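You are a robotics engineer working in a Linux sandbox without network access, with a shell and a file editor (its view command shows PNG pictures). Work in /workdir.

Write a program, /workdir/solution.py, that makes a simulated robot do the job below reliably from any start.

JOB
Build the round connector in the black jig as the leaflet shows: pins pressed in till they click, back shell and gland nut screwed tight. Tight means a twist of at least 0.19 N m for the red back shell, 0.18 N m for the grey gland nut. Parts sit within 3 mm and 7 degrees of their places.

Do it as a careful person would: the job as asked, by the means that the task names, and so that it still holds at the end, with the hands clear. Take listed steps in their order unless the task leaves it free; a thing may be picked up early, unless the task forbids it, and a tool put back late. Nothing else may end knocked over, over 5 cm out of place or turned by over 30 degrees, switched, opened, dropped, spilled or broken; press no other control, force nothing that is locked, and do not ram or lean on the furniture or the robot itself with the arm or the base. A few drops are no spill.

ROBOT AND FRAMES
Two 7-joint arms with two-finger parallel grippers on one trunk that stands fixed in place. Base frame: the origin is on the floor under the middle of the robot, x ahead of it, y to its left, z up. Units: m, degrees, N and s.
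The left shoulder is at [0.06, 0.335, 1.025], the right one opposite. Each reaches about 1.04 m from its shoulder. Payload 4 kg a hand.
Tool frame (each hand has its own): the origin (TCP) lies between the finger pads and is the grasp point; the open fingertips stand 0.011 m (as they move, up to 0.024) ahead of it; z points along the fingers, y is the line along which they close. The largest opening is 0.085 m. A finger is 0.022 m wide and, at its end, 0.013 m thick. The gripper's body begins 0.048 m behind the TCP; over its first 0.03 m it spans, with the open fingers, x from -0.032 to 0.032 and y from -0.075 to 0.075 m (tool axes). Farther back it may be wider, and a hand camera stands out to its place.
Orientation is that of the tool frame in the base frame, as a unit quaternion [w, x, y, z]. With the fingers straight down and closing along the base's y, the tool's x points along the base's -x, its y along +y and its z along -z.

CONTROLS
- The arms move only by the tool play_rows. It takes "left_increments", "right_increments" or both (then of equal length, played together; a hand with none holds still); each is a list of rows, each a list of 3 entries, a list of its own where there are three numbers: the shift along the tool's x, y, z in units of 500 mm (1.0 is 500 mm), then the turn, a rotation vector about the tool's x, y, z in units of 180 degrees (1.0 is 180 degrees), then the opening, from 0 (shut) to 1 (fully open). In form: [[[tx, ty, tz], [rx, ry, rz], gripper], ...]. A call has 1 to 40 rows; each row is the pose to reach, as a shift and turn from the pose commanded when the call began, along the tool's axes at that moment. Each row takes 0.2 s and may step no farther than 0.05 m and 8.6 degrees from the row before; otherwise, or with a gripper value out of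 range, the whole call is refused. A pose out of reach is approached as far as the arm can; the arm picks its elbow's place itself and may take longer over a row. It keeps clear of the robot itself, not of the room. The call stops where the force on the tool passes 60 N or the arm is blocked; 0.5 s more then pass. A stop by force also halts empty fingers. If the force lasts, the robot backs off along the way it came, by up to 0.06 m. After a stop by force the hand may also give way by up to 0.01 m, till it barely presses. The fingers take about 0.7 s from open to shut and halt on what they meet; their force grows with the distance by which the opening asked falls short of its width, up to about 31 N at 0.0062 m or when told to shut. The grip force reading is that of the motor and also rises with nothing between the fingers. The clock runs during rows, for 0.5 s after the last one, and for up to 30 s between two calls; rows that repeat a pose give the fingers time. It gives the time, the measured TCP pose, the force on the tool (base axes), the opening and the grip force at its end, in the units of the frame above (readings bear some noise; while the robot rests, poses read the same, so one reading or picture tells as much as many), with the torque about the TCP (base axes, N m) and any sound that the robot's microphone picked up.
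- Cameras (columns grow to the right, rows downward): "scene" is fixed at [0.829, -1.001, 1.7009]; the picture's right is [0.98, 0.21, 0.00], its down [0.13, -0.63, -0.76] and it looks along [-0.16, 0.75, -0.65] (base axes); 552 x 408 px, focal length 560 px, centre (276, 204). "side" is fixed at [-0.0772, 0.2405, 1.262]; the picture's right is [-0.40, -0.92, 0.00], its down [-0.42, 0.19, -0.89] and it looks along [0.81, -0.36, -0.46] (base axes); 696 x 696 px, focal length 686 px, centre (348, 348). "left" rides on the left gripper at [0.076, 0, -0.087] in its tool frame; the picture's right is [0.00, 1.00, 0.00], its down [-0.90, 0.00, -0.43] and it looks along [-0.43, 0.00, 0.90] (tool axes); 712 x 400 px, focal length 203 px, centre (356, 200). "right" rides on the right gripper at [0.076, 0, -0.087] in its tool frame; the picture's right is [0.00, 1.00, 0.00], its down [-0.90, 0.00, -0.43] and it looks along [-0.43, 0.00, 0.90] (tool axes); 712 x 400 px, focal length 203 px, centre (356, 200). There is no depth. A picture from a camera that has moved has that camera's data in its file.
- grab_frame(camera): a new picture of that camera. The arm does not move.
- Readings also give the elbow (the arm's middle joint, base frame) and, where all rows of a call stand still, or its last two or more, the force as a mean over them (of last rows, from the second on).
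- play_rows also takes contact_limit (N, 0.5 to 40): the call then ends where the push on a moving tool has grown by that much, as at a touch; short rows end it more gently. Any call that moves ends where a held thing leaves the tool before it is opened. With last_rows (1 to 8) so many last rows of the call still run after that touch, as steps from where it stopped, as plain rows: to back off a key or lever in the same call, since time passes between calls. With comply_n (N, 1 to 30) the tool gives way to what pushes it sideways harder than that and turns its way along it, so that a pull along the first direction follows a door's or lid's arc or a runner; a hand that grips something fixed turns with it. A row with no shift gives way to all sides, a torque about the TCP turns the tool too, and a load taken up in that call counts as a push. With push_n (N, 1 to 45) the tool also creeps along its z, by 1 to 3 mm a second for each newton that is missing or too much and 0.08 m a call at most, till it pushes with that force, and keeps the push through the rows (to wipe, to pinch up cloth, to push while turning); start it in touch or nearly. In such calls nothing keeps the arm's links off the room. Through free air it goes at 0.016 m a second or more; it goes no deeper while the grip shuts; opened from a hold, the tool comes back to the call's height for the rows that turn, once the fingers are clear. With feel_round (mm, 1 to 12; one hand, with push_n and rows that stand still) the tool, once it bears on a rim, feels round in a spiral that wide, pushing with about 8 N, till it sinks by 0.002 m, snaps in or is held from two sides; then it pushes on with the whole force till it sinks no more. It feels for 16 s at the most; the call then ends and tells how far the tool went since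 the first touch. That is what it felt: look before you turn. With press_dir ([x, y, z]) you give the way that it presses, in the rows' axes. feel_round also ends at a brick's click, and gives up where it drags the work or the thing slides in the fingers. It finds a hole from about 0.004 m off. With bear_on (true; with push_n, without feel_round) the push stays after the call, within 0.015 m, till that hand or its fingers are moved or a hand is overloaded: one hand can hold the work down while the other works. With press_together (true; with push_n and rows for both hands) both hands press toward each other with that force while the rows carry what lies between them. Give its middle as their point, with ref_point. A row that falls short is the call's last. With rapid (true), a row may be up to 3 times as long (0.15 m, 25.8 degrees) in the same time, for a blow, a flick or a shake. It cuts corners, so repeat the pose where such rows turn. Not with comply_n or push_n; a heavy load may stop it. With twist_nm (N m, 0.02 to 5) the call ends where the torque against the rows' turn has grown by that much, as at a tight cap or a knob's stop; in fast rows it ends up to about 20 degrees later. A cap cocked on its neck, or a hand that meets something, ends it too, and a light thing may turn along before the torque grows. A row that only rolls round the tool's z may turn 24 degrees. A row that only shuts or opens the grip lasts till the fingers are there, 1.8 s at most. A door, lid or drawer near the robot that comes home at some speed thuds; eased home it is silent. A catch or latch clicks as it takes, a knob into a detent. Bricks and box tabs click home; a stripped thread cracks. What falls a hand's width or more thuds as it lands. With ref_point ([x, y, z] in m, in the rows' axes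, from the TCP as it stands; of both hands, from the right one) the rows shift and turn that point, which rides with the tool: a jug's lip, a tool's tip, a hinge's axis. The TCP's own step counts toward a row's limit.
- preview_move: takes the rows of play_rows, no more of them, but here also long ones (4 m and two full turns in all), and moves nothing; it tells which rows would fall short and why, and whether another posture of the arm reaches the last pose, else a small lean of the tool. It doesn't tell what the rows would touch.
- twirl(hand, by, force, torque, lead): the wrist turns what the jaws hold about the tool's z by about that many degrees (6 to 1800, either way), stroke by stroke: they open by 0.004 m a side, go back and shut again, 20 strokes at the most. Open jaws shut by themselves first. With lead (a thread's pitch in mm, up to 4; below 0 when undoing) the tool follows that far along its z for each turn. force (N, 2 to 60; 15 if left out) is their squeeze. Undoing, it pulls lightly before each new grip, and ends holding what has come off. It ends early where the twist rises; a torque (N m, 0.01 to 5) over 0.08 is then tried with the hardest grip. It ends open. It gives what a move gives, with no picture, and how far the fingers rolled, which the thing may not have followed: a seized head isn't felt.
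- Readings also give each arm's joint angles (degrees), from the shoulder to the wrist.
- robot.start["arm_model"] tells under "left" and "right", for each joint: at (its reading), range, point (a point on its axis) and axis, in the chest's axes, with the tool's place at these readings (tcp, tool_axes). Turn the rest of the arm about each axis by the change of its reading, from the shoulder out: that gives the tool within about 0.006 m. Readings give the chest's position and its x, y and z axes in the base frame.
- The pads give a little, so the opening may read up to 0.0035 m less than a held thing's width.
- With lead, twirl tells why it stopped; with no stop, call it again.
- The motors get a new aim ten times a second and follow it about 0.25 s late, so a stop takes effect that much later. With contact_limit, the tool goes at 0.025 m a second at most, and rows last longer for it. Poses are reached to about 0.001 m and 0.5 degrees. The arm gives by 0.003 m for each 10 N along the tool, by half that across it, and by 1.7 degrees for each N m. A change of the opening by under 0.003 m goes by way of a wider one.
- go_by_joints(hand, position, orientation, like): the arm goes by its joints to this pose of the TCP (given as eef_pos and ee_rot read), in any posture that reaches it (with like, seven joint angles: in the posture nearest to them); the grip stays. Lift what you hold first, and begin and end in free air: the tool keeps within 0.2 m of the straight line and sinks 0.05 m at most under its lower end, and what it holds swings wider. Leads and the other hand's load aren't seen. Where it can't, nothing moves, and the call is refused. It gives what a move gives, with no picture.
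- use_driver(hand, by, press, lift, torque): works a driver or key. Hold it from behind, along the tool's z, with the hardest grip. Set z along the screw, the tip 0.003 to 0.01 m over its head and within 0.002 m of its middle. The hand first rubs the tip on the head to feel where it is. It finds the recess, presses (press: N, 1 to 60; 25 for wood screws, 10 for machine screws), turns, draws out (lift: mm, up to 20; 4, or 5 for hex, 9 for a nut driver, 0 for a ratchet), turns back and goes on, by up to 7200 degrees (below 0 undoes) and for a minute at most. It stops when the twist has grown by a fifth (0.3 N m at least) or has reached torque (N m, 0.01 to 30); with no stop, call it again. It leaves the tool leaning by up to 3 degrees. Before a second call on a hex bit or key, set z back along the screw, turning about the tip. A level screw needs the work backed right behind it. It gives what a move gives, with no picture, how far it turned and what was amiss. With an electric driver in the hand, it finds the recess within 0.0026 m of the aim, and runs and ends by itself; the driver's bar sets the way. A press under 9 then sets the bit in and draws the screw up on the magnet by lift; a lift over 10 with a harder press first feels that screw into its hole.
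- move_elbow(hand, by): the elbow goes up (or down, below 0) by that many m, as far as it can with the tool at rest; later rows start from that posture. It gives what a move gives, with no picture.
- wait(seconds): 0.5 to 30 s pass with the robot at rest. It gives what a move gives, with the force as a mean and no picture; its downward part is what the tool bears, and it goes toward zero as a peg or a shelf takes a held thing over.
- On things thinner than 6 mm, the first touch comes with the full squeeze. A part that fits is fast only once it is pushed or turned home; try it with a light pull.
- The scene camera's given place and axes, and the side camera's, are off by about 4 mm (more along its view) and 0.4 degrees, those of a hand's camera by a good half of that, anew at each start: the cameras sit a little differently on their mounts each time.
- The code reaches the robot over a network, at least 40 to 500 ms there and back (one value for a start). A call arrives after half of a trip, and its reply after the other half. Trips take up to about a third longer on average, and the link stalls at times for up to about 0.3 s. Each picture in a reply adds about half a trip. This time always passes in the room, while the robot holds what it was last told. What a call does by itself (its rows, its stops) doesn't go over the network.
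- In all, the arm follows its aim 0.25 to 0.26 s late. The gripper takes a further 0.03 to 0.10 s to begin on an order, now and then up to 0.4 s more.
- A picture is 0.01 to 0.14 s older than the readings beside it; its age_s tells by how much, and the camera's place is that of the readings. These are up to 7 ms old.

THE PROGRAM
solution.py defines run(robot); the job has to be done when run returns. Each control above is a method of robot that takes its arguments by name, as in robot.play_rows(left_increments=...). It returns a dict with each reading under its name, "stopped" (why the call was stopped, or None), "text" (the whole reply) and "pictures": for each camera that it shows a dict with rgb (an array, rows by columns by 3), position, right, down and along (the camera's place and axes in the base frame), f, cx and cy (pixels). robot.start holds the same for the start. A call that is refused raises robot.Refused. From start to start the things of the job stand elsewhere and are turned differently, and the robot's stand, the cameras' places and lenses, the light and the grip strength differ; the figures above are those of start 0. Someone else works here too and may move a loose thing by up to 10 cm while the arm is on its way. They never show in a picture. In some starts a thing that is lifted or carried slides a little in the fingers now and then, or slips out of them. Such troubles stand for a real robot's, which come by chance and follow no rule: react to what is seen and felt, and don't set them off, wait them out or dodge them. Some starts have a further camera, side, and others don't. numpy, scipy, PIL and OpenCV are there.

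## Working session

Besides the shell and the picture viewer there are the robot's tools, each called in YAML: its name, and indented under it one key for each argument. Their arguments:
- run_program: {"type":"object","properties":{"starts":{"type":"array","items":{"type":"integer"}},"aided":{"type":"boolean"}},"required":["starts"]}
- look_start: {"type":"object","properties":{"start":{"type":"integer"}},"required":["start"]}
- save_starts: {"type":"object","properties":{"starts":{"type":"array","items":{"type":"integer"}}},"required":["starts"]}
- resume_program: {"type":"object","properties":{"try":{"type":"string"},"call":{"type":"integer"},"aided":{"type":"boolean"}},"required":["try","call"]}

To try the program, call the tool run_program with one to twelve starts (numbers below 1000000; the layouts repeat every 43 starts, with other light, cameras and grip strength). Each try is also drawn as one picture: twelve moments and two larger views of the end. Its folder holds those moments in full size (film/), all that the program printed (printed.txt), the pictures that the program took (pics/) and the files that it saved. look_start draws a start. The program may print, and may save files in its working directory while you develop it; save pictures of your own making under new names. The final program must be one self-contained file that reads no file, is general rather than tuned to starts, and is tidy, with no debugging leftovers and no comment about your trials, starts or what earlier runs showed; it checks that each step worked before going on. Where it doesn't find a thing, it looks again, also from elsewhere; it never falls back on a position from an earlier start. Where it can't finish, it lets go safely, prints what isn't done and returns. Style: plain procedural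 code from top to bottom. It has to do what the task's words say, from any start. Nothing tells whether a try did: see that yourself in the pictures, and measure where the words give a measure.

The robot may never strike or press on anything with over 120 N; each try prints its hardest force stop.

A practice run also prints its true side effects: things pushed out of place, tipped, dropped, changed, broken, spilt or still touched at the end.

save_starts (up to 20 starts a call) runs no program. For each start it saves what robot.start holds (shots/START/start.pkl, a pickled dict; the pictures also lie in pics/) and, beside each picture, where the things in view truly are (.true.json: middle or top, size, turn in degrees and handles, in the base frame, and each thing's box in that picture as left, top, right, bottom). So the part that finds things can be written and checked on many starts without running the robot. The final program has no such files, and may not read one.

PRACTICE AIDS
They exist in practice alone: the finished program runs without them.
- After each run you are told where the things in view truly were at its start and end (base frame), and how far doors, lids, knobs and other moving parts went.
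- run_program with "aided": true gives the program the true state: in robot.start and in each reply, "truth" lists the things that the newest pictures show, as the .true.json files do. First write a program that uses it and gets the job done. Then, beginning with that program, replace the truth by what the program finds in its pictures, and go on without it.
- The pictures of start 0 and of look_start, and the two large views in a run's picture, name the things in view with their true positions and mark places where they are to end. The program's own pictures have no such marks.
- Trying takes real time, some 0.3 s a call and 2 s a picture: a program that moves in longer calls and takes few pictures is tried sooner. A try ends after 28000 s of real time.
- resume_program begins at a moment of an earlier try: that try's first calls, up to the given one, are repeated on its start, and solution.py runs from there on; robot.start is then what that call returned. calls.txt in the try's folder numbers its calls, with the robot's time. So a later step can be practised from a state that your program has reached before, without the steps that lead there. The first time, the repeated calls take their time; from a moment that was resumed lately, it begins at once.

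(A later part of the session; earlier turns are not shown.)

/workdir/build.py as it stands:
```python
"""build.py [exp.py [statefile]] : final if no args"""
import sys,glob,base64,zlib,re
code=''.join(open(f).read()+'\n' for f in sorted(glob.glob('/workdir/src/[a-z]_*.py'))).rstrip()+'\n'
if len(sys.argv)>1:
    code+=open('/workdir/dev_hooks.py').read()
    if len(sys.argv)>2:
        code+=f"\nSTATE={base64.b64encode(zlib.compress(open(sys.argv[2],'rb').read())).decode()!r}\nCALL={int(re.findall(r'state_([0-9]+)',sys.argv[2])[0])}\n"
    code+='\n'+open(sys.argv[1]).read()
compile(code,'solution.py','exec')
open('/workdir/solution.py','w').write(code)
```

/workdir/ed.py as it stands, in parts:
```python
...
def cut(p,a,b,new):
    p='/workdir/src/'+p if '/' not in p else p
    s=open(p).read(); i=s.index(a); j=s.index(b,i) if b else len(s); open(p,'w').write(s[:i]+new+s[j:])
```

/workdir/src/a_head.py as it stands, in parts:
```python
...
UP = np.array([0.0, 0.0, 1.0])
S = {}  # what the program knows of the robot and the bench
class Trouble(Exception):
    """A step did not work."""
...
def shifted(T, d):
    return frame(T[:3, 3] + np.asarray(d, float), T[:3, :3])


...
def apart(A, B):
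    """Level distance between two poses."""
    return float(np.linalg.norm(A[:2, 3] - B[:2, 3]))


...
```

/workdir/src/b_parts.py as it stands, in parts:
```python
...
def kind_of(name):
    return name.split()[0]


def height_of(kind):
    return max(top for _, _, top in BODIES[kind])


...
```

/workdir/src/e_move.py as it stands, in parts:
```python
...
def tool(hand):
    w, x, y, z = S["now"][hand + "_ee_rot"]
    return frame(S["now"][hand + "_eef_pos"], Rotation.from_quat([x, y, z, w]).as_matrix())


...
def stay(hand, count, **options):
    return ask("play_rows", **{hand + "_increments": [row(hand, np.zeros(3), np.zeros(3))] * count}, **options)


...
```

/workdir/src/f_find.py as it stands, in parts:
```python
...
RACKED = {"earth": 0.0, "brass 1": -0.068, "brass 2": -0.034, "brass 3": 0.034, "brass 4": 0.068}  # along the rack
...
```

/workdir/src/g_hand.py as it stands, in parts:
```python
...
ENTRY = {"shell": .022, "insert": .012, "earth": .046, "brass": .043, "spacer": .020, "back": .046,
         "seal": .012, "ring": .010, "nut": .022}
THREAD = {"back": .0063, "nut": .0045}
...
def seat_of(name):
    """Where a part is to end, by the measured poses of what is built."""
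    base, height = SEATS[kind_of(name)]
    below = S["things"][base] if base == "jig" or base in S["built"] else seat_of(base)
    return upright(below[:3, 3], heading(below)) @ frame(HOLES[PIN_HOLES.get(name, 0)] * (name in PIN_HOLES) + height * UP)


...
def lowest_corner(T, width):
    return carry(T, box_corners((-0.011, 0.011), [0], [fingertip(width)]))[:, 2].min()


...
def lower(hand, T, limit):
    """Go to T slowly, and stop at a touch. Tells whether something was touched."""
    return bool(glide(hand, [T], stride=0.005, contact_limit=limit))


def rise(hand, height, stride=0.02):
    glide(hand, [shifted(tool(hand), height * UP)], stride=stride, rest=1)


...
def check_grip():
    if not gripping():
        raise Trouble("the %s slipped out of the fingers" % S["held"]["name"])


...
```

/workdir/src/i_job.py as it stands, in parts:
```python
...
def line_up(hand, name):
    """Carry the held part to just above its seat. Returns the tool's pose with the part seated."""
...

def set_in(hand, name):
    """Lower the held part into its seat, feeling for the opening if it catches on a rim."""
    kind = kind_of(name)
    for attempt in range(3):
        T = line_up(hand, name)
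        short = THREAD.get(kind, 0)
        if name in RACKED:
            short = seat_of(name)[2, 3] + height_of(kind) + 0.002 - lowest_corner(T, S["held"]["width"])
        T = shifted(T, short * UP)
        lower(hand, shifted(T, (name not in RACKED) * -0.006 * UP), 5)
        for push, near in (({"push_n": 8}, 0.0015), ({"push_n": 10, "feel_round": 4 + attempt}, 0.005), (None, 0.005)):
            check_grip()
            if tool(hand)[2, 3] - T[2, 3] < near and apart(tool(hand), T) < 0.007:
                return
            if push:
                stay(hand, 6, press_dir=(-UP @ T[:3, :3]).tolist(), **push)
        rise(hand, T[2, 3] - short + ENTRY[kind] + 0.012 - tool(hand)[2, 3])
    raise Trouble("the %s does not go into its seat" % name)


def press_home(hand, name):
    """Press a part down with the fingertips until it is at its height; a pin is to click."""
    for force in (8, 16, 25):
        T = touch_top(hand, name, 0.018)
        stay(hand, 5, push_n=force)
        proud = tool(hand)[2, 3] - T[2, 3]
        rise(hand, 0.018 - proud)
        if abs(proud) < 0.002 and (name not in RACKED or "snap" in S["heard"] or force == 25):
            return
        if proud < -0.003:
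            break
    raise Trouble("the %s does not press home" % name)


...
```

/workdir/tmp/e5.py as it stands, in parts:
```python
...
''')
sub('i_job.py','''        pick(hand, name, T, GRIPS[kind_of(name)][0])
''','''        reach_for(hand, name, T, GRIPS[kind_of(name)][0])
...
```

```bash
cd /workdir && cat src/h_mend.py
```

```text
# ---------------------------------------------------------------- mending a fall

# Where the fingers can take a fallen part: its width there, and the height above its foot.
WAISTS = {"shell": [(.060, .024)], "insert": [(.045, .018)], "spacer": [(.045, .007)], "back": [(.059, .032)],
          "seal": [(.022, .014)], "ring": [(.030, .007)], "nut": [(.041, .011)],
          "earth": [(.011, .057), (.0075, .030), (.0075, .009)], "brass": [(.010, .054), (.006, .028), (.006, .009)]}
TWO_WAY = ("spacer", "seal", "ring")  # alike at both ends
COLOURS = {"shell": ["grey"], "insert": ["orange"], "earth": ["green", "yellow"], "brass": ["yellow"], "spacer": ["paper"],
           "back": ["red"], "seal": ["black"], "ring": ["yellow"], "nut": ["grey"]}
SURE = 0.5  # a fit that ends a search
DULL = {"grey", "paper", "black"}  # colours that any thing may show


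def hull_points(name, pose):
    """Points that enclose a thing, with a little to spare."""
    points = [box_corners((-a, a), (-b, b), (0, h)) for a, b, h in np.reshape(BLOCKS.get(name, []), (-1, 3)) + 0.003]
    points += [[(r + 0.004) * along(a) + z * UP for a in range(0, 360, 30) for z in (bottom, top + 0.002)]
               for r, bottom, top in BODIES.get(kind_of(name), ())]
    if name == "leaflet":
        points += [box_corners((-0.22, 0.22), [y], [z]) for y, z in ((-0.105, 0), (0.06, 0.275), (0.16, 0))]
    return carry(pose, np.vstack(points))


def own_colour(name, view):
    return np.max([colour_maps(view)[colour] for colour in COLOURS[kind_of(name)]], axis=0)


def lookalikes(name):
    """Hulls of the other things that have this part's colour, the dot on the jig among them."""
    colours = set(COLOURS[kind_of(name)])
    hulls = [hull_points(thing, pose) for thing, pose in S["things"].items()
             if thing != name and (thing == "leaflet" or colours & set(COLOURS.get(kind_of(thing), ())))]
    return hulls + [carry(S["things"]["jig"], box_corners((-0.042, -0.028), (-0.042, -0.028), [0.031]))] * ("yellow" in colours)


def outside(view, hulls):
    """The pixels that show neither the hand nor any of these hulls."""
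    free = view["clear"].copy()
    for points in hulls:
        cv2.fillConvexPoly(free, cv2.convexHull(np.clip(project(view, points), -5000, 5000).astype(np.int32)), 0.0)
    return free


def colour_share(name, pose, views):
    """The share of a part's edges that have its colour on one side, where no lookalike is."""
    shown, count = 0.0, 0.0
    for view in views:
        rows = outline("fallen " + kind_of(name), pose, view, covers(name, pose))
        if len(rows):
            uv, n = normals(view, pose, rows)
            free = sample(outside(view, lookalikes(name)), uv)
            shown += free @ sample(own_colour(name, view), uv + np.multiply.outer((-2, 2), n)).max(0)
            count += max(free.sum(), 0.5 * len(rows))
    return shown / max(count, 1)


def evidence(name, views, X):
    """How well the views agree that this part's colour is at these points, where nothing else accounts for it."""
    dull = COLOURS[kind_of(name)][0] in DULL
    hulls = [hull_points(thing, pose) for thing, pose in S["things"].items() if thing != name] if dull else lookalikes(name)
    total, weights = -1.0, 0.01
    for view in views:
        uv, eye = project(view, X), camera_pose(view)[:3, 3]
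        behind = eye + (X - eye) * (eye[2] - S["bench"]) / np.maximum(eye[2] - X[..., 2:], 1e-3)
        weight = sample(outside(view, hulls), uv) * ((inside_bench(behind) > 0.005) | (not dull))
        total, weights = total + weight * (3 * sample(own_colour(name, view), uv) - 2), weights + weight
    return np.maximum(total / weights, 0).astype(np.float32)


def sightings(name, views, near, radius):
    """The places round near where the views show something that may be this part's middle, likeliest first."""
    kind, cell = kind_of(name), 0.0025
    size = max(height_of(kind), 2 * BODIES[kind][0][0])
    plan = floor_plan(near, (radius, radius), cell)["points"]
    X = np.array([plan + (S["bench"] + z) * UP for z in np.arange(0.003, 0.16, 0.004)])
    found = evidence(name, views, X.reshape(-1, *plan.shape[1:])).reshape(X.shape[:-1]) * (inside_bench(plan) > 0)
    spread = size / 3 / np.array([0.004, cell, cell])
    score, places = gaussian_filter(found, spread, mode="constant"), []
    for _ in range(3):
        if score.max() < 0.0004:
            break
        place = peak = X[np.unravel_index(score.argmax(), score.shape)]
        for _ in range(3):
            weight = found * (np.linalg.norm(X - place, axis=-1) < 0.7 * size)
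            place = np.tensordot(weight, X, 3) / (weight.sum() + 1e-9)
        if all(np.linalg.norm(place - known) > size / 2 for known in places):
            places.append(place)
        score[:, np.linalg.norm(plan[..., :2] - peak[:2], axis=-1) < size] = 0
    return places


def measure_fallen(name, views, middle):
    """The pose of a part that lies anyhow about this point, on the bench or on something, and how well it fits."""
    kind, model = kind_of(name), "fallen " + kind_of(name)
    centre, hiding = frame(height_of(kind) / 2 * UP), covers(name, frame(middle))

    def refine(pose):
        spread = (0.01, 0.01, 0.01, 15, 15, 10 if kind in PERIOD else 0.01)
        return fit(model, pose, views, spread, pose @ centre, hiding, reaches=(6, 4, 3, 2, 1.5, 1.5))

    def best_of(tilts, step, level, span, rises):
        poses = [resting(kind, turn("z", yaw) @ turn("y", tilt)) for tilt in tilts for yaw in range(0, 360, step)]
        poses = [shifted(pose, (*middle[:2], max(S["bench"], level - (pose @ centre)[2, 3]))) for pose in poses]
        steps, starts = np.arange(-span, span + 1e-6, 0.003), []
        for pose in scan(model, poses, box_corners(steps, steps, rises), views, hiding, blur=2.0):
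            if len(starts) < 4 and all(pose[:3, 2] @ start[:3, 2] < 0.9 for start in starts):
                starts.append(pose)
        return list(map(refine, starts))

    fits = best_of((0, 75, 90, 105, 180), 6, 0, 0.027, [0])
    fits += best_of(range(0, 181, 15), 15, middle[2] - 0.012, 0.009, (0, 0.004, 0.008, 0.012))
    rough = max(fits, key=lambda entry: entry[1], default=(frame(middle), 0))[0] @ centre
    for flip in (0, 180):
        poses = [rough @ frame(R=turn("y", flip) @ turn("z", spin)) @ np.linalg.inv(centre)
                 for spin in range(0, PERIOD.get(kind, 1), 5)]
        fits += map(refine, scan(model, poses, np.outer(np.arange(-0.008, 0.0081, 0.001), rough[:3, 2]), views, hiding)[:3])
    return max(fits, key=lambda entry: entry[1], default=(rough, 0.0))


def settled(name, pose, views):
    """A measured pose, made exact where the part rests on the bench on an end or on its side."""
    kind = kind_of(name)
    if kind in TWO_WAY and tilt_of(pose) > 90:
        pose = pose @ frame(height_of(kind) * UP, turn("y", 180))
    if not on_bench(name, pose):
        return pose
    tilt = min((0, 88 if name in RACKED else 90, 180), key=lambda tilt: abs(tilt - tilt_of(pose)))
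    swing = tilt - tilt_of(pose) if abs(tilt - tilt_of(pose)) < 8 else 0
    R = Rotation.from_rotvec(swing * along(bearing(pose[:3, 2]) + 90), degrees=True).as_matrix() @ pose[:3, :3]
    middle = np.r_[carry(pose, height_of(kind) / 2 * UP)[:2], S["bench"]]
    return fit("fallen " + kind, shifted(resting(kind, R), middle), views, STANDING, frame(middle), covers(name, pose))[0]


def stands(name):
    """Whether a part is known to stand upright on the bench or in the rack."""
    pose = S["things"][name]
    return tilt_of(pose) < 0.5 and pose[2, 3] < S["bench"] + (0.008 if name in RACKED else 0.001)


def in_seat(name):
    """Whether a part is known to sit in its seat, if not yet pressed or screwed home."""
    kind, pose, seat = kind_of(name), S["things"][name], seat_of(name)
    top = height_of(kind) * UP
    miss = carry(pose, top) - carry(seat, top)
    proud = ENTRY[kind] - 0.004 if kind in PRESSED else THREAD.get(kind, 0) + 0.002
    return (np.hypot(*miss[:2]) < 0.005 and tilt_of(pose) < 15 and -0.004 < miss[2] < proud
            and abs(wrap(heading(pose) - heading(seat), PERIOD.get(kind, 1))) < 8)


def touch_top(hand, name, height):
    """Let the shut fingertips down on a part's seat from that height; on a pin their edge, which so misses its neighbours.

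    Returns the tool's pose for a part that is home.
    """
    top = carry(seat_of(name), (height_of(kind_of(name)) + fingertip(0)) * UP)
    if name in RACKED:
        poses = [tool_pose(top + 0.0075 * along(outward(name)), outward(name) + yaw) for yaw in (-15, 0, 15, 165, 180, 195)]
    else:
        poses = [tool_pose(top, heading(tool(hand)) + yaw) for yaw in range(0, 360, 30)]
    T = min(poses, key=lambda T: trouble_at(hand, T, height, 0, S["built"] + [name, "jig"]) + roll_between(hand, T, tool(hand)))
    S["opening"][hand] = 0.0
    travel(hand, shifted(T, height * UP), rest=1)
    settle(hand, shifted(T, height * UP), 0.0008)
    lower(hand, shifted(T, -0.005 * UP), 3)
    return T


def feel_for(pin):
    """Whether a pin has fallen into its hole."""
    hand = S["builder"]
    use(hand)
    proud = -touch_top(hand, pin, 0.055)[2, 3] + tool(hand)[2, 3]
    rise(hand, 0.06 - proud)
    if -0.003 < proud < 0.008:
        S["things"][pin] = seat_of(pin)
    return -0.003 < proud < 0.008


def viewer(point):
    """The hand that is to look at this point, made ready."""
    spans = {hand: np.linalg.norm((point - shoulder(hand))[:2]) for hand in HANDS}
    hand = S["builder"] if spans[S["builder"]] < max(0.74, min(spans.values()) + 0.08) else other(S["builder"])
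    use(hand)
    if hand not in S["calibrated"]:
        calibrate(hand)
    return hand


def can_rest(name, pose):
    """Whether a part can rest like this: about its seat, on the bench or on a thing, and not inside one."""
    kind, seat = kind_of(name), seat_of(name)
    low = heights(kind, pose)[0]
    if apart(pose, seat) < 0.01 and -0.004 < low - seat[2, 3] < ENTRY[kind] + 0.005:
        return True
    return (low > S["bench"] - 0.008 and gaps(carry(pose, WAISTS[kind][0][1] * UP), [name]) > -0.002
            and (on_bench(name, pose) or room(part_balls(name, pose), [name]) < 0.003))


def examine(name, point):
    """Look closely for a part round this point. Returns how well it fits, and its pose."""
    views = look_round(viewer(point), point)
    pose, quality = measure_fallen(name, views, (sightings(name, views, point, 0.04) + [point])[0])
    if quality < 0.33 or colour_share(name, pose, views) < 0.45 or not can_rest(name, pose):
        return 0.0, None
    return quality, settled(name, pose, views)


def search(name):
    """Find a part again, however it lies: at its last place, in its seat, round about, then all over the bench."""
    last, lift, best = S["things"][name], height_of(kind_of(name)) / 2 * UP, (0.0, None)
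    if name in RACKED and in_rack(last):
        S["things"][name] = upright(np.r_[last[:2, 3], S["bench"] + IN_RACK[kind_of(name)]], 0)
    if stands(name) and look_for(name, look_from(viewer(last[:3, 3]), carry(S["things"][name], lift), 0, 0.11)):
        return
    if apart(last, seat_of(name)) < 0.04:
        if name in RACKED and feel_for(name):
            return
        best = examine(name, carry(seat_of(name), lift))
    elif tilt_of(last) > 12:
        best = examine(name, carry(last, lift))
    bench, half = S["outline"]
    corners = carry(bench, box_corners((-half[0] / 2, half[0] / 2), (-half[1] / 2, half[1] / 2), [0]))
    for near in [np.r_[last[:2, 3], S["bench"]], *corners]:
        if best[0] < SURE:
            hand = viewer(near)
            sense = 1 if wrist_roll(hand, tool(hand)) > 0 else -1
            views = [look_from(hand, near, sense * roll, 0.22, 0.0) for roll in (120, 40, -40, -120)]
            for point in sightings(name, views, near, 0.28):
                if best[0] < SURE and (not best[0] or np.linalg.norm(point - carry(best[1], lift)) > 0.03):
                    best = max(best, examine(name, point), key=lambda entry: entry[0])
        if best[0]:
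            S["things"][name] = best[1]
            return
    raise Trouble("the %s is nowhere to be seen" % name)


def finger_pose(name, waist, width, yaw, lean, edge=0.0):
    """The tool's pose with the pads, that far off their middle, at this height of a fallen part, but no lower than it lies."""
    part, T = S["things"][name], tool_pose((0, 0, 0), yaw, lean)
    T = shifted(T, carry(part, waist * UP) - carry(T, np.array([edge, 0, fingertip(width) - 0.007])))
    return shifted(T, max(0, heights(kind_of(name), part)[0] + 0.001 - lowest_corner(T, width)) * UP)


def ranked(name, holds):
    """These holds on a fallen part, each with each hand that can come down to it, cheapest first."""
    skip, options = touching(name), []
    for hold in holds:
        for hand in HANDS:
            cost = trouble_at(hand, hold["start"], 0.04, hold["width"] + SPARE, skip) + (hand != S["builder"])
            options.append(dict(hold, hand=hand, cost=hold["cost"] + cost))
    return sorted((option for option in options if option["cost"] < 25), key=lambda option: option["cost"])


def side_holds(name, tilts):
    """Holds across a fallen part from which a swing of the hand gives it one of these tilts."""
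    kind, part = kind_of(name), S["things"][name]
    if 12 < tilt_of(part) < 168:
        yaws = bearing(part[:3, 2]) + np.array([0, 180])
    else:
        yaws = heading(part) + np.arange(0, 360, 90 if kind == "shell" else 15)
    holds = []
    for yaw in yaws:
        now = np.degrees(np.arctan2(part[:3, 2] @ along(yaw), part[2, 2]))
        for swing in {wrap(side * tilt - now) for tilt in tilts for side in (1, -1)}:
            rest = resting(kind, turn("y", swing) @ turn("z", -yaw) @ part[:3, :3])
            for lean in (lean for lean in range(-40, 81, 10) if -42 < lean + swing < 85):
                effort = (lean / 50) ** 2 * (3 if name in RACKED else 1) + ((lean + swing) / 60) ** 2
                for k, (width, waist) in enumerate(WAISTS[kind][:1 if 0 in tilts else None]):
                    T = finger_pose(name, waist, width, yaw, lean, -np.clip(lean / 2000, -0.009, 0.009) * (k > 0))
                    holds.append({"cost": effort + k / 2, "start": T, "end": T, "width": width, "rest": rest})
    return holds


def end_holds(name):
    """Holds on the two ends of a pin that lies along a wall: the fingers come down beside it and slide up to the wall."""
    kind, part, holds = kind_of(name), S["things"][name], []
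    for askew in (-14, -7, 0, 7, 14) if name in RACKED and 80 < tilt_of(part) < 100 else ():
        for yaw in bearing(part[:3, 2]) + askew + np.array([90, 270]):
            for lean in (-8, 0, 8):
                T = finger_pose(name, height_of(kind) / 2, height_of(kind), yaw, lean)
                holds += [{"cost": 4 + abs(askew) / 14 + (aside / 0.008) ** 2, "start": shifted(T, aside * along(yaw)),
                           "end": T, "width": height_of(kind), "rest": resting(kind, part[:3, :3])}
                          for aside in (-0.018, -0.012, -0.006, 0, 0.006, 0.012, 0.018)]
    return holds


def pick_fallen(name, hold, *further):
    """Take a part by this hold if the arm can go there and on through the further poses. Tells whether it could."""
    hand, T = hold["hand"], hold["start"]
    use(hand)
    S["opening"][hand] = min(hold["width"] + SPARE, FULL_OPENING)
    above = shifted(T, (headroom(name, T) + 0.015) * UP)
    if not reachable(hand, above, T, *further):
        return False
    S["tried"].append(T)
    travel(hand, above)
    reach_for(hand, name, T, hold["width"])
    if apart(T, hold["end"]) > 0.001 and glide(hand, [hold["end"]], stride=0.001, contact_limit=2):
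        glide(hand, [shifted(tool(hand), 0.05 * (T - hold["end"])[:3, 3])], rest=1)
    grip(hand, name, hold["width"])
    return True


def pick_fallen_pin(name):
    """Take a lying pin so that the building hand can seat it. Tells whether there was a way."""
    options = []
    for hold in ranked(name, side_holds(name, [0])):
        if hold["hand"] == S["builder"]:
            cost, seated = best_place(S["builder"], name, np.linalg.inv(hold["end"]) @ S["things"][name], hold["end"])
            options.append((hold["cost"] + cost, hold, seated))
    return any(pick_fallen(name, hold, shifted(hold["end"], 0.08 * UP), shifted(seated, 0.06 * UP), seated)
               for cost, hold, seated in sorted(options, key=lambda option: option[0]) if cost < 8)


def turn_over(name):
    """Stand a fallen part up on the bench, or else lay it where that is easier."""
    standing = [] if name in RACKED else ranked(name, side_holds(name, [0, 180] if name in TWO_WAY else [0]))
    lying = ranked(name, side_holds(name, [88 if name in RACKED else 90]) + end_holds(name))
    for hold in [hold for hold in standing[:8] if hold["cost"] < 6] + lying[:12]:
        if pick_fallen(name, hold):
            set_down(hold["hand"], name, hold["rest"])
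            break
    else:
        raise Trouble("the %s lies where the fingers cannot take it" % name)
    if name in TWO_WAY and tilt_of(S["things"][name]) > 170:
        S["things"][name] = S["things"][name] @ frame(height_of(name) * UP, turn("y", 180))
    search(name)


def make_safe():
    """After a mishap: put back what is still held, open the fingers and draw them up."""
    hand, held = S["busy"], S["held"]
    if gripping():
        try:
            lay(hand, held["home"] @ np.linalg.inv(held["pose"]), 0.055 if held["name"] in RACKED else 0.015)
        except Trouble:
            if gripping():
                lower(hand, shifted(tool(hand), -0.2 * UP), 3)
    if S["held"]:
        let_go(hand, 0.01)
    elif S["opening"][hand] == 0:
        set_opening(hand, S["now"][hand + "_width"] + SPARE)
    rise(hand, 0.05)
```

```bash
cd /workdir && cat src/f_find.py dev_hooks.py exp.py chaos.py chaos_pins.py odd.sh show.sh ed.py; ls
```

```text
# ---------------------------------------------------------------- keeping track of the things

LOOSE = ("back", "insert", "spacer", "ring", "shell", "nut", "seal")
RACKED = {"earth": 0.0, "brass 1": -0.068, "brass 2": -0.034, "brass 3": 0.034, "brass 4": 0.068}  # along the rack
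IN_RACK = {"earth": 0.004, "brass": 0.007}  # height of a racked pin's foot


def covers(name, place):
    """The things near enough to hide a part of this one at that place."""
    return [("slab" if other == "rack" else kind_of(other), pose) for other, pose in S["things"].items()
            if other != name and (kind_of(other) in BODIES and apart(pose, place) < 0.1 or other == "rack" and in_rack(place))]


def in_rack(place):
    return (np.abs(carry(np.linalg.inv(S["things"]["rack"]), place[:3, 3])[:2]) < (0.085, 0.016)).all()


def seek(name, views, near=None, radius=0.5, yaws=(0.0,), cell=0.0025):
    """The free spot on the bench that looks most like this thing, and its score."""
    centre = (S["outline"][0] if near is None else near)[:2, 3]
    plan = floor_plan(centre, [radius + 0.09] * 2, cell)
    X = plan["points"] + (S["bench"] + 0.005) * UP
    allowed = (inside_bench(X) > 0) & (np.linalg.norm(X[..., :2] - centre, axis=-1) < radius)
    allowed &= gaps(X, (name, "rack") if name in RACKED else (name,) + tuple(RACKED)) > 0.008
    return best_spot(plan, views, kind_of(name), allowed, yaws)


def find_rack(views):
    """The rack with its pins, by the green one in its middle."""
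    for name in ("rack",) + tuple(RACKED):
        S["things"].pop(name, None)
    earth = seek("earth", views)[0]
    rack = seek("rack", views, earth, 0.004, range(0, 180, 2))[0]
    S["things"]["rack"] = rack = frame(earth[:3, 3], rack[:3, :3])
    for name, x in RACKED.items():
        S["things"][name] = rack @ frame((x, 0, IN_RACK[kind_of(name)]))


def survey(views):
    """Find everything on the bench, roughly."""
    S["outline"] = bench_outline(views)
    jig = S["things"].get("jig")
    S["things"] = {}
    S["things"]["leaflet"] = seek("leaflet", views, yaws=range(-180, 1, 3), cell=0.005)[0]
    S["things"]["jig"] = seek("jig", views)[0] if jig is None else jig
    find_rack(views)
    for name in LOOSE:
        S["things"][name] = seek(name, views)[0]


def look_from(hand, target, roll, height, low=-0.15):
    """A hand camera's view of a point: the TCP that high above it, the point that low in the picture."""
    T = tool_pose((0, 0, 0), bearing(target - shoulder(hand)) + 168 * SIDE[hand] + roll)
    eye = (T @ CAMERA)[:3]
    ray = eye[:, 2] + low * eye[:, 1]
    poses = [within_reach(hand, shifted(T, target - eye[:, 3] + ray * (height + extra + eye[2, 3]) / ray[2]))
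             for extra in (0, 0.02, 0.04, 0.07, 0.11, 0.16, 0.22)]
    poses += [within_reach(hand, shifted(poses[-1], -back * along(bearing(target - shoulder(hand))))) for back in (0.05, 0.1, 0.2, 0.3)]
    S["opening"][hand] = FULL_OPENING
    travel(hand, max(poses, key=lambda T: min(room_at(hand, T), 0.025)), within=0.05)
    return snap(hand)


def feel_height(hand):
    """The bench's height, by a light touch of the shut fingertips on the jig's rim."""
    jig = S["things"]["jig"]
    rims = [tool_pose(carry(jig, 0.04 * along(side) + (0.03 + fingertip(0)) * UP), heading(tool(hand)))
            for side in range(0, 360, 90)]
    T = min(rims, key=lambda T: trouble_at(hand, T, 0.015, 0, ("jig",)))
    S["opening"][hand] = 0.0
    travel(hand, shifted(T, 0.015 * UP))
    if not lower(hand, shifted(T, -0.012 * UP), 3):
        raise Trouble("the jig is not where the pictures put it")
    stay(hand, 3, push_n=3)
    height = tool(hand)[2, 3] - fingertip(0) - 0.03
    rise(hand, 0.02)
    return height


def calibrate(hand):
    """Look at the jig from several sides. This fixes the camera's seat, and the first time the jig's pose too."""
    use(hand)
    first = not S["calibrated"]
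    spread = (0.01, 0.01, 0.02, 0.01, 0.01, 10) if first else (1e-5, 1e-5, 1e-5, 0.01, 0.01, 0.01)
    views, reaches = [], (8, 6, 4, 3, 2, 1.5, 1.5)
    sense = 1 if wrist_roll(hand, tool(hand)) > 0 else -1
    for roll, height, low in ((120, 0.11, -0.15), (100, 0.05, 0), (10, 0.05, 0.1), (0, 0.05, -0.5), (-100, 0.05, 0))[not first:]:
        jig = S["things"]["jig"]
        views.append(look_from(hand, jig[:3, 3] + 0.03 * UP, sense * roll, height + 0.08 * len(S["built"][:1]), low))
        if first and len(views) == 1:
            jig = seek("jig", views, jig, 0.04)[0]
            jig = max((measure("jig", shifted(jig, dz * UP), views, any_yaw=True, spread=spread)
                       for dz in (-0.01, 0, 0.01)), key=lambda entry: entry[1])[0]
        jig, quality = fit("jig", jig, views, spread, covers=covers("jig", jig), mount=len(views) > first, reaches=reaches)
        S["things"]["jig"], S["bench"] = jig, jig[2, 3]
    if first and quality > 0.6:
        S["bench"] = feel_height(hand)
        S["things"]["jig"], quality = fit("jig", shifted(jig, (S["bench"] - jig[2, 3]) * UP), views, STANDING,
                                          mount=True, reaches=reaches)
    if quality > 0.6:
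        S["calibrated"].append(hand)
    else:
        S["mount"][hand] = np.zeros(6)
    return views


def look_round(hand, point):
    """Close views of a point from above and from three sides."""
    sense = 1 if wrist_roll(hand, tool(hand)) > 0 else -1
    return [look_from(hand, point, sense * roll, 0.06, low=low) for roll, low in ((120, 0.3), (0, 0.3), (0, -0.4), (-120, 0.3))]


def look_for(name, view):
    """Measure a part in this view, at its last place or near it. Tells whether it was found."""
    kind, last = kind_of(name), S["things"][name]
    for radius in (0.015, 0.13):
        spot, score = seek(name, [view], last, radius, cell=0.0015)
        S["things"][name] = spot = frame(np.r_[spot[:2, 3], last[2, 3]], last[:3, :3])
        pose, quality = measure(kind, spot, [view], any_yaw=True, covers=covers(name, spot))
        if quality > 0.5 and score > 0.25:
            S["things"][name] = pose
            return True
    S["things"][name] = last
    return False


def notice_moves(view):
    """Follow loose parts that this view shows to have left their places."""
    for name in LOOSE:
        if name in S["built"] or name not in S["things"]:
            continue
        last = S["things"][name]
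        uv = project(view, carry(last, EDGES[name][:, :3] * 0.85))
        if sample(view["clear"], uv).min() > 0.99 and sample(colour_maps(view)["bench"], uv).mean() > 0.7:
            spot, score = seek(name, [view], last, 0.12)
            if score > 0.5:
                S["things"][name] = frame(spot[:3, 3], last[:3, :3])


# ================= development hooks
import pickle, base64, time, traceback, zlib
np.set_printoptions(precision=2, suppress=True, linewidth=200)
D = {"calls": 0, "truth": {}, "n": 0, "views": []}
SHORT={'flanged shell':'shell','orange insert':'insert','white pin spacer':'spacer','black rubber seal':'seal','yellow clamp ring':'ring','green earth pin':'earth','brass pin':'brass','red back shell':'back','grey gland nut':'nut','pin rack':'rack','leaflet':'leaflet'}
def ps(T): return f"({T[0,3]*1e3:.1f} {T[1,3]*1e3:.1f} {T[2,3]*1e3:.1f} y{heading(T):.1f} t{tilt_of(T):.1f})"
def log(*a): print(f"[{D['calls']} {S['now']['time_s']:.0f}s]", *a)
def tr(kind):
    return [({k: v for k, v in t.items() if k not in ('name', 'box', 'size', 'box_px')}) for t in D["truth"].get(kind, [])]
_ask = ask
def ask(control, **arguments):
    D["calls"] += 1
    r = _ask(control, **arguments)
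    if r.get("truth"):
        seen = {}
        for t in r["truth"]: seen.setdefault(SHORT.get(t["name"], t["name"]), []).append(t)
        D["truth"].update(seen)
    extra = {k: v for k, v in r.items() if not k.startswith(("left", "right", "chest")) and k not in ("text", "pictures", "truth", "time_s") and v and not k.startswith("stopped in") and control != "preview_move"}
    if control == "preview_move" and "short" in r["text"]: log("preview", r["text"][:150])
    if extra.get("stopped") and "as much as was asked" in extra["stopped"]: extra["stopped"] = "TOUCH z%.1f" % (tool(S["busy"])[2, 3] * 1000)
    if "push_n" in arguments: extra["push"] = "%s z%.1f" % ({k: v for k, v in arguments.items() if k in ("push_n", "feel_round")}, tool(S["busy"])[2, 3] * 1000)
    if extra:
        h = S.get("busy") or "right"
        log(control, {k: str(v)[:70 if k == 'stopped' and 'as much as' in str(v) else 400] for k, v in extra.items()}, r.get(h + "_contact_force"), "w", r.get(h + "_width"))
    return r
_snap = snap
def snap(camera):
    v = _snap(camera)
    D["n"] += 1
    keep = {k: v[k] for k in v if k != "rgb" and k != "clear"}
    keep.update(rgb=v["rgb"].astype(np.uint8), clear=v["clear"].astype(np.uint8))
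    pickle.dump({"view": keep, "S": state(), "truth": D["truth"]}, open(f"v{D['calls']:04d}.pkl", "wb"))
    return v
def state(): return {k: v for k, v in S.items() if k != "robot" and k != "now"} | {"now": {k: v for k, v in S["now"].items() if k != "pictures"}}
def checkpoint(tag):
    pickle.dump(state(), open(f"state_{D['calls']:04d}_{tag.replace(' ','')}.pkl", "wb")); log("checkpoint", tag)
def spy(name, after):
    f = globals()[name]
    def g(*a, **k):
        r = f(*a, **k)
        try: after(r, *a, **k)
        except Exception: traceback.print_exc()
        return r
    globals()[name] = g
spy("look_for", lambda r, name, *a, **k: log("look_for", name, r, ps(S["things"][name]), "q", round(D.get("q", 0), 2)))
spy("measure", lambda r, *a, **k: D.update(q=r[1]))
spy("choose_grasp", lambda r, name, *a: log("choose", name, r[0], ps(r[1]), r[2]))
spy("look_at_held", lambda r: log("held", S["held"]["name"], "q", r and round(r, 2), S["held"]["pose"][:3, 3] * 1000, "axis", np.degrees(S["held"]["pose"][:2, 2]), "w", S["now"][S["held"]["hand"] + "_width"]))
spy("grip", lambda r, hand, name, w: log("picked", name, S["held"]["pose"][:3, 3] * 1000, "axis", np.degrees(S["held"]["pose"][:2, 2])))
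spy("calibrate", lambda r, hand: log("calibrated", hand, ps(S["things"]["jig"]), S["mount"][hand] * 1000, round(match("jig", S["things"]["jig"], r), 2)))
spy("survey", lambda r, v: log("survey", S["bench"], {k: ps(p) for k, p in S["things"].items() if not k.startswith("brass")}))
def terr(name, T):
    best = None
    for t in D["truth"].get(kind_of(name), []):
        if "centre" not in t: continue
        h = {"shell": .038, "insert": .026, "earth": .066, "brass": .063, "spacer": .012, "back": .076, "seal": .022, "ring": .012, "nut": .0265}[kind_of(name)]
        c = carry(T, np.array([0, .0018 * (name == "insert"), h / 2])); d = (c - t["centre"]) * 1000
        if best is None or np.linalg.norm(d) < np.linalg.norm(best[0]): best = (d, t["tilt"], round(wrap(heading(T) - t["yaw"], PERIOD.get(name, 1e-3)), 1))
    return "" if best is None else f"ERR {np.round(best[0],1)} tilt {best[1]} dyaw {best[2]}"
spy("fit", lambda r, *a, **k: D.update(qf=r[1], pf=r[0]))
spy("check_seated", lambda r, hand, name: log("seated", name, "q", round(D["qf"], 2), "off", (D["pf"][:3, 3] - seat_of(name)[:3, 3]) * 1000, terr(name, D["pf"])))
spy("look_at_held", lambda r: log("      ", terr(S["held"]["name"], tool(S["held"]["hand"]) @ S["held"]["pose"])))
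spy("look_for", lambda r, name, *a, **k: log("      ", terr(name, S["things"][name])))
spy("set_in", lambda r, hand, name: log("set_in", name, ((tool(hand) @ S["held"]["pose"])[:3, 3] - seat_of(name)[:3, 3]) * 1000))
def resume(robot):
    S.update(pickle.loads(zlib.decompress(base64.b64decode(STATE)))); S.update(robot=robot, now=robot.start); S.setdefault("heard", ""); S.setdefault("tried", []); D["calls"] = CALL
spy("measure_fallen", lambda r, name, views, m: log("fallen", name, ps(r[0]), "q %.2f colour %.2f" % (r[1], colour_share(name, r[0], views)), terr(name, r[0])))
spy("search", lambda r, name: log("FOUND", name, ps(S["things"][name]), terr(name, S["things"][name])))
spy("set_down", lambda r, hand, name, rest: log("set_down", name, ps(S["things"][name]), "lean", round(leaning(tool(hand)))))
spy("unwind", lambda r, hand: log("UNWOUND", np.round(S["now"][hand + "_joint angles"])))
spy("pick_fallen", lambda r, name, h, *f: log("pick_fallen", name, r, h["hand"], "cost %.1f" % h["cost"], "yaw", round(heading(h["end"])), "lean", round(leaning(h["end"])), "w", h["width"], "slide %.0f left %.1f" % (apart(h["start"], h["end"]) * 1000, apart(tool(h["hand"]), h["end"]) * 1000), [(round(heading(F)), round(leaning(F))) for F in f[-1:]], np.round(S["now"][h["hand"] + "_joint angles"])))
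spy("ranked", lambda r, name, holds: log("options", name, [(float(round(o["cost"], 1)), o["hand"][0], round(leaning(o["end"])), o["width"]) for o in r[:4]]))
spy("examine", lambda r, name, p: log("examined", p * 1000, round(r[0], 2)))
_make_safe = make_safe
def make_safe():
    if len(S["built"]) < len(ORDER): log("MISHAP", {k: tr(k) for k in D["truth"] if k == kind_of(ORDER[len(S["built"])])}); checkpoint("mishap")
    _make_safe()
_bwc = build_with_care
def build_with_care(name):
    checkpoint(name); _bwc(name)
def pad(): print("=" * 2000, "built", len(S["built"]), "t", S["now"]["time_s"])
spy("touch_top", lambda r, hand, name, h: log("touch", name, "proud %.1f" % ((tool(hand)[2, 3] - r[2, 3]) * 1000)))
_run = run
def run(robot):
    try: _run(robot)
    except Exception: traceback.print_exc(file=__import__('sys').stdout)
    pad()
import random
_travel = travel
DROP = {}
def travel(hand, goal, **k):
    h = S["held"]
    if h and DROP.pop(h["name"], 0):
        way = route(hand, goal); n = RNG.randint(1, max(1, len(way) - 3))
        glide(hand, way[:n], stride=pace() + 0.004)
        log("FORCED DROP", h["name"], n, len(way), ps(tool(hand) @ h["pose"]))
        S["opening"][hand] = h["width"] + 0.008; stay(hand, 3); set_opening(hand, 0)
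        if not gripping(): raise Trouble("forced drop")
        log("still held")
    _travel(hand, goal, **k)
_run = run
def run(robot):
    global RNG, ORDER
    RNG = random.Random(str(robot.start["left_eef_pos"]))
    MODE()
    try: _run(robot)
    except Exception: traceback.print_exc(file=__import__('sys').stdout)
    pad()
import random
_travel = travel
DROP = {}
def travel(hand, goal, **k):
    h = S["held"]
    if h and DROP.pop(h["name"], 0):
        way = route(hand, goal); n = RNG.randint(1, max(1, len(way) - 3))
        glide(hand, way[:n], stride=pace() + 0.004)
        log("FORCED DROP", h["name"], n, len(way), ps(tool(hand) @ h["pose"]))
        S["opening"][hand] = h["width"] + 0.008; stay(hand, 3); set_opening(hand, 0)
        if not gripping(): raise Trouble("forced drop")
        log("still held")
    _travel(hand, goal, **k)
_run = run
def run(robot):
    global RNG, ORDER
    RNG = random.Random(str(robot.start["left_eef_pos"]))
    MODE()
    try: _run(robot)
    except Exception: traceback.print_exc(file=__import__('sys').stdout)
    pad()
def MODE():
    global ORDER
    ORDER = ORDER[:7]
    for name in RACKED: DROP[name] = 1
#!/bin/bash
for d in runs/$1_*; do echo "=== $d $(tail -1 $d/printed.txt | sed 's/=*//')"; grep "Trying\|UNWOUND\|FOUND\|feel_round\|preview\|\] fallen\|set_down\|thud\|Traceback\|'pop\|crack\|DROP\|pick_fallen\|Stopped\|parked" $d/printed.txt | sed -e "s/; the commanded pose is now the measured one//; s/stopped in row [0-9]* ([a-z]* hand): //; s/{'stopped': //" | cut -c1-${2:-150}; done
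#!/bin/bash
sed -e "s/, 'stopped in row [0-9]* ([a-z]* hand)': \"[^\"]*\"//" -e "s/the force on the tool changed by as muc\?/TOUCH/" runs/$1*/printed.txt | cut -c1-${2:-330} | grep -v "checkpoint\|^left\|^chest"
def sub(p,a,b,n=1):
    p='/workdir/src/'+p if '/' not in p else p
    s=open(p).read(); assert a in s,(p,a); open(p,'w').write(s.replace(a,b) if n==0 else s.replace(a,b,n))
def cut(p,a,b,new):
    p='/workdir/src/'+p if '/' not in p else p
    s=open(p).read(); i=s.index(a); j=s.index(b,i) if b else len(s); open(p,'w').write(s[:i]+new+s[j:])
brief.sh
build.py
cal0.py
chaos.py
chaos_pins.py
data.py
dev_hooks.py
dims.py
ed.py
exp.py
exp1.py
exp2.py
exp3.py
exp4.py
exp5.py
fallen.py
heldset.py
lib0.py
meas.py
odd.sh
off.py
pics
rect.py
runs
sheet.py
shots
show.sh
solution.py
src
start0
t.py
t2.py
tmp
```

```bash
cd /workdir && ls runs | tail -15; for s in 0 11 16; do ./show.sh 027_start${s}/ 200 2>/dev/null | grep -B3 -A4 "feel_round" | head -60; echo -----; done
```

```text
025_start13
025_start9
026_start10
027_start0
027_start1
027_start11
027_start14
027_start15
027_start16
027_start17
027_start18
027_start2
027_start4
027_start5
027_start7
-----
-----
-----
```

```bash
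cd /workdir && for s in 0 11 16; do cat runs/027_start${s}/printed.txt | sed -e "s/; the commanded pose is now the measured one//; s/stopped in row [0-9]* ([a-z]* hand): //" | cut -c1-330 | grep -B4 -A4 "feel_round" | head -60; echo -----; done
```

```text
[48 113s] held insert q 0.72 [-0.37 -0.17 37.66] axis [0.42 0.27] w 0.045
[48 113s]        ERR [-0.1 -0.5  0. ] tilt 0 dyaw -0.3
[54 121s] play_rows {'stopped': 'TOUCH z818.8'} [-0.8, -0.1, -0.3] w 0.045
[55 123s] play_rows {'push': "{'push_n': 8} z818.5"} [0.6, -1.5, 7.4] w 0.045
[56 132s] play_rows {'the right tool went since the first touch': '[-0.0074, 0.0091, 0.0007]', 'push': "{'push_n': 10, 'feel_round': 4} z819.3"} [-3.3, 0.7, 10.3] w 0.045
[59 136s] held insert q 0.77 [-0.54 -0.17 37.5 ] axis [0.68 0.24] w 0.045
[59 136s]        ERR [ 0.4 -0.4 -0.8] tilt 1 dyaw -0.4
[65 144s] play_rows {'stopped': 'TOUCH z807.4'} [-0.7, 0.0, 0.3] w 0.045
[65 144s] set_in insert [0.31 0.28 0.23]
-----
[53 108s] held insert q 0.7 [-1.18 -0.11 37.06] axis [0.81 0.19] w 0.0446
[53 108s]        ERR [-0.5 -0.1  0.4] tilt 1 dyaw -0.3
[58 114s] play_rows {'stopped': 'TOUCH z812.2'} [0.1, 0.3, 0.8] w 0.0453
[59 116s] play_rows {'push': "{'push_n': 8} z812.1"} [-2.9, 1.6, 8.1] w 0.0453
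[60 123s] play_rows {'stopped': 'it sank and bears again, or is held from two sides', 'the left tool went since the first touch': '[-0.0022, 0.0001, 0.0005]', 'push': "{'push_n': 10, 'feel_round': 4} z812.6"} [-0.3, 0.3, 0.8] w 0.0453
[63 126s] held insert q 0.72 [-1.94 -0.05 42.17] axis [1.87 0.21] w 0.0453
[63 126s]        ERR [-0.6 -0.7 -0.2] tilt 0 dyaw -0.7
[69 132s] play_rows {'stopped': 'TOUCH z812.2'} [0.3, 0.5, 0.0] w 0.0453
[69 132s] set_in insert [ 0.31 -0.16  0.33]
-----
[204 336s] held brass 4 q 0.52 [-0.   -0.04 75.62] axis [0.27 0.11] w 0.0095
[204 336s]        ERR [-0.6  0.3  0.2] tilt 0 dyaw -0.0
[210 343s] play_rows {'stopped': 'TOUCH z868.1'} [-0.4, 1.0, -1.2] w 0.0095
[211 345s] play_rows {'push': "{'push_n': 8} z850.1"} [0.5, 0.2, -0.3] w 0.0095
[212 362s] play_rows {'the left tool went since the first touch': '[0.0, 0.0039, 0.0]', 'push': "{'push_n': 10, 'feel_round': 4} z840.3"} [-2.9, -1.0, 7.7] w 0.0099
[212 362s] set_in brass 4 [ 0.69  3.69 11.92]
[220 372s] play_rows {'stopped': 'TOUCH z839.9', 'heard': 'snap'} [0.8, 0.3, 0.9] w 0.0001
[220 372s] touch brass 4 proud 0.0
[221 374s] play_rows {'push': "{'push_n': 8} z839.9"} [-1.7, 1.3, 7.6] w 0.0001
--
[231 389s] held spacer q 0.77 [-1.22  0.1  24.13] axis [0.2  0.08] w 0.0452
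[231 389s]        ERR [ 0.1 -0.2  0.1] tilt 0 dyaw -0.0
[236 394s] play_rows {'stopped': 'TOUCH z839.3'} [-0.9, 0.8, 0.9] w 0.0452
[237 396s] play_rows {'push': "{'push_n': 8} z832.7"} [-0.4, -0.8, -0.7] w 0.0452
[238 414s] play_rows {'the left tool went since the first touch': '[-0.0031, 0.0009, -0.0002]', 'push': "{'push_n': 10, 'feel_round': 4} z819.8"} [-0.8, -0.7, 9.5] w 0.0452
[238 414s] set_in spacer [-1.94  2.28 -0.11]
[250 434s] seated spacer q 0.72 off [-2.15  2.14  0.72] ERR [-0.1  0.1  0.5] tilt 0 dyaw -0.0
[250 434s] checkpoint back
[250 434s] choose back right (820.6 -112.1 786.5 y-165.0 t160.0) True
-----
```

```bash
cd /workdir && python - <<'E'
from ed import *
cut('i_job.py','def set_in(hand, name):','def press_home(','''def push_down(hand, **options):
    stay(hand, 6, press_dir=(-UP @ tool(hand)[:3, :3]).tolist(), **options)


def sink(hand, T, beyond):
    """Let the held part down to T or that far beyond, pushing lightly past whatever it only grazes."""
    for _ in range(3):
        lower(hand, shifted(T, -beyond * UP), 5)
        caught = tool(hand)[2, 3]
        if caught > T[2, 3] + 0.0015:
            push_down(hand, push_n=8)
        check_grip()
        if not T[2, 3] + 0.0015 < tool(hand)[2, 3] < caught - 0.002:
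            return


def set_in(hand, name):
    """Lower the held part into its seat, feeling for the opening if it catches on a rim."""
    kind = kind_of(name)
    for attempt in range(3):
        T = line_up(hand, name)
        short = THREAD.get(kind, 0)
        if name in RACKED:
            short = seat_of(name)[2, 3] + height_of(kind) + 0.002 - lowest_corner(T, S["held"]["width"])
        T = shifted(T, short * UP)
        sink(hand, T, 0 if name in RACKED else 0.006)
        if tool(hand)[2, 3] > T[2, 3] + 0.005:
            push_down(hand, push_n=10, feel_round=4 + attempt)
            check_grip()
        if tool(hand)[2, 3] < T[2, 3] + 0.005 and apart(tool(hand), T) < 0.007:
            return
        rise(hand, T[2, 3] - short + ENTRY[kind] + 0.012 - tool(hand)[2, 3])
    raise Trouble("the %s does not go into its seat" % name)


''')
E
ls runs/027_start16 | grep -v "pkl" ; python build.py exp.py
```

```text
calls.txt
film
film.png
pics
printed.txt
solution.py
```

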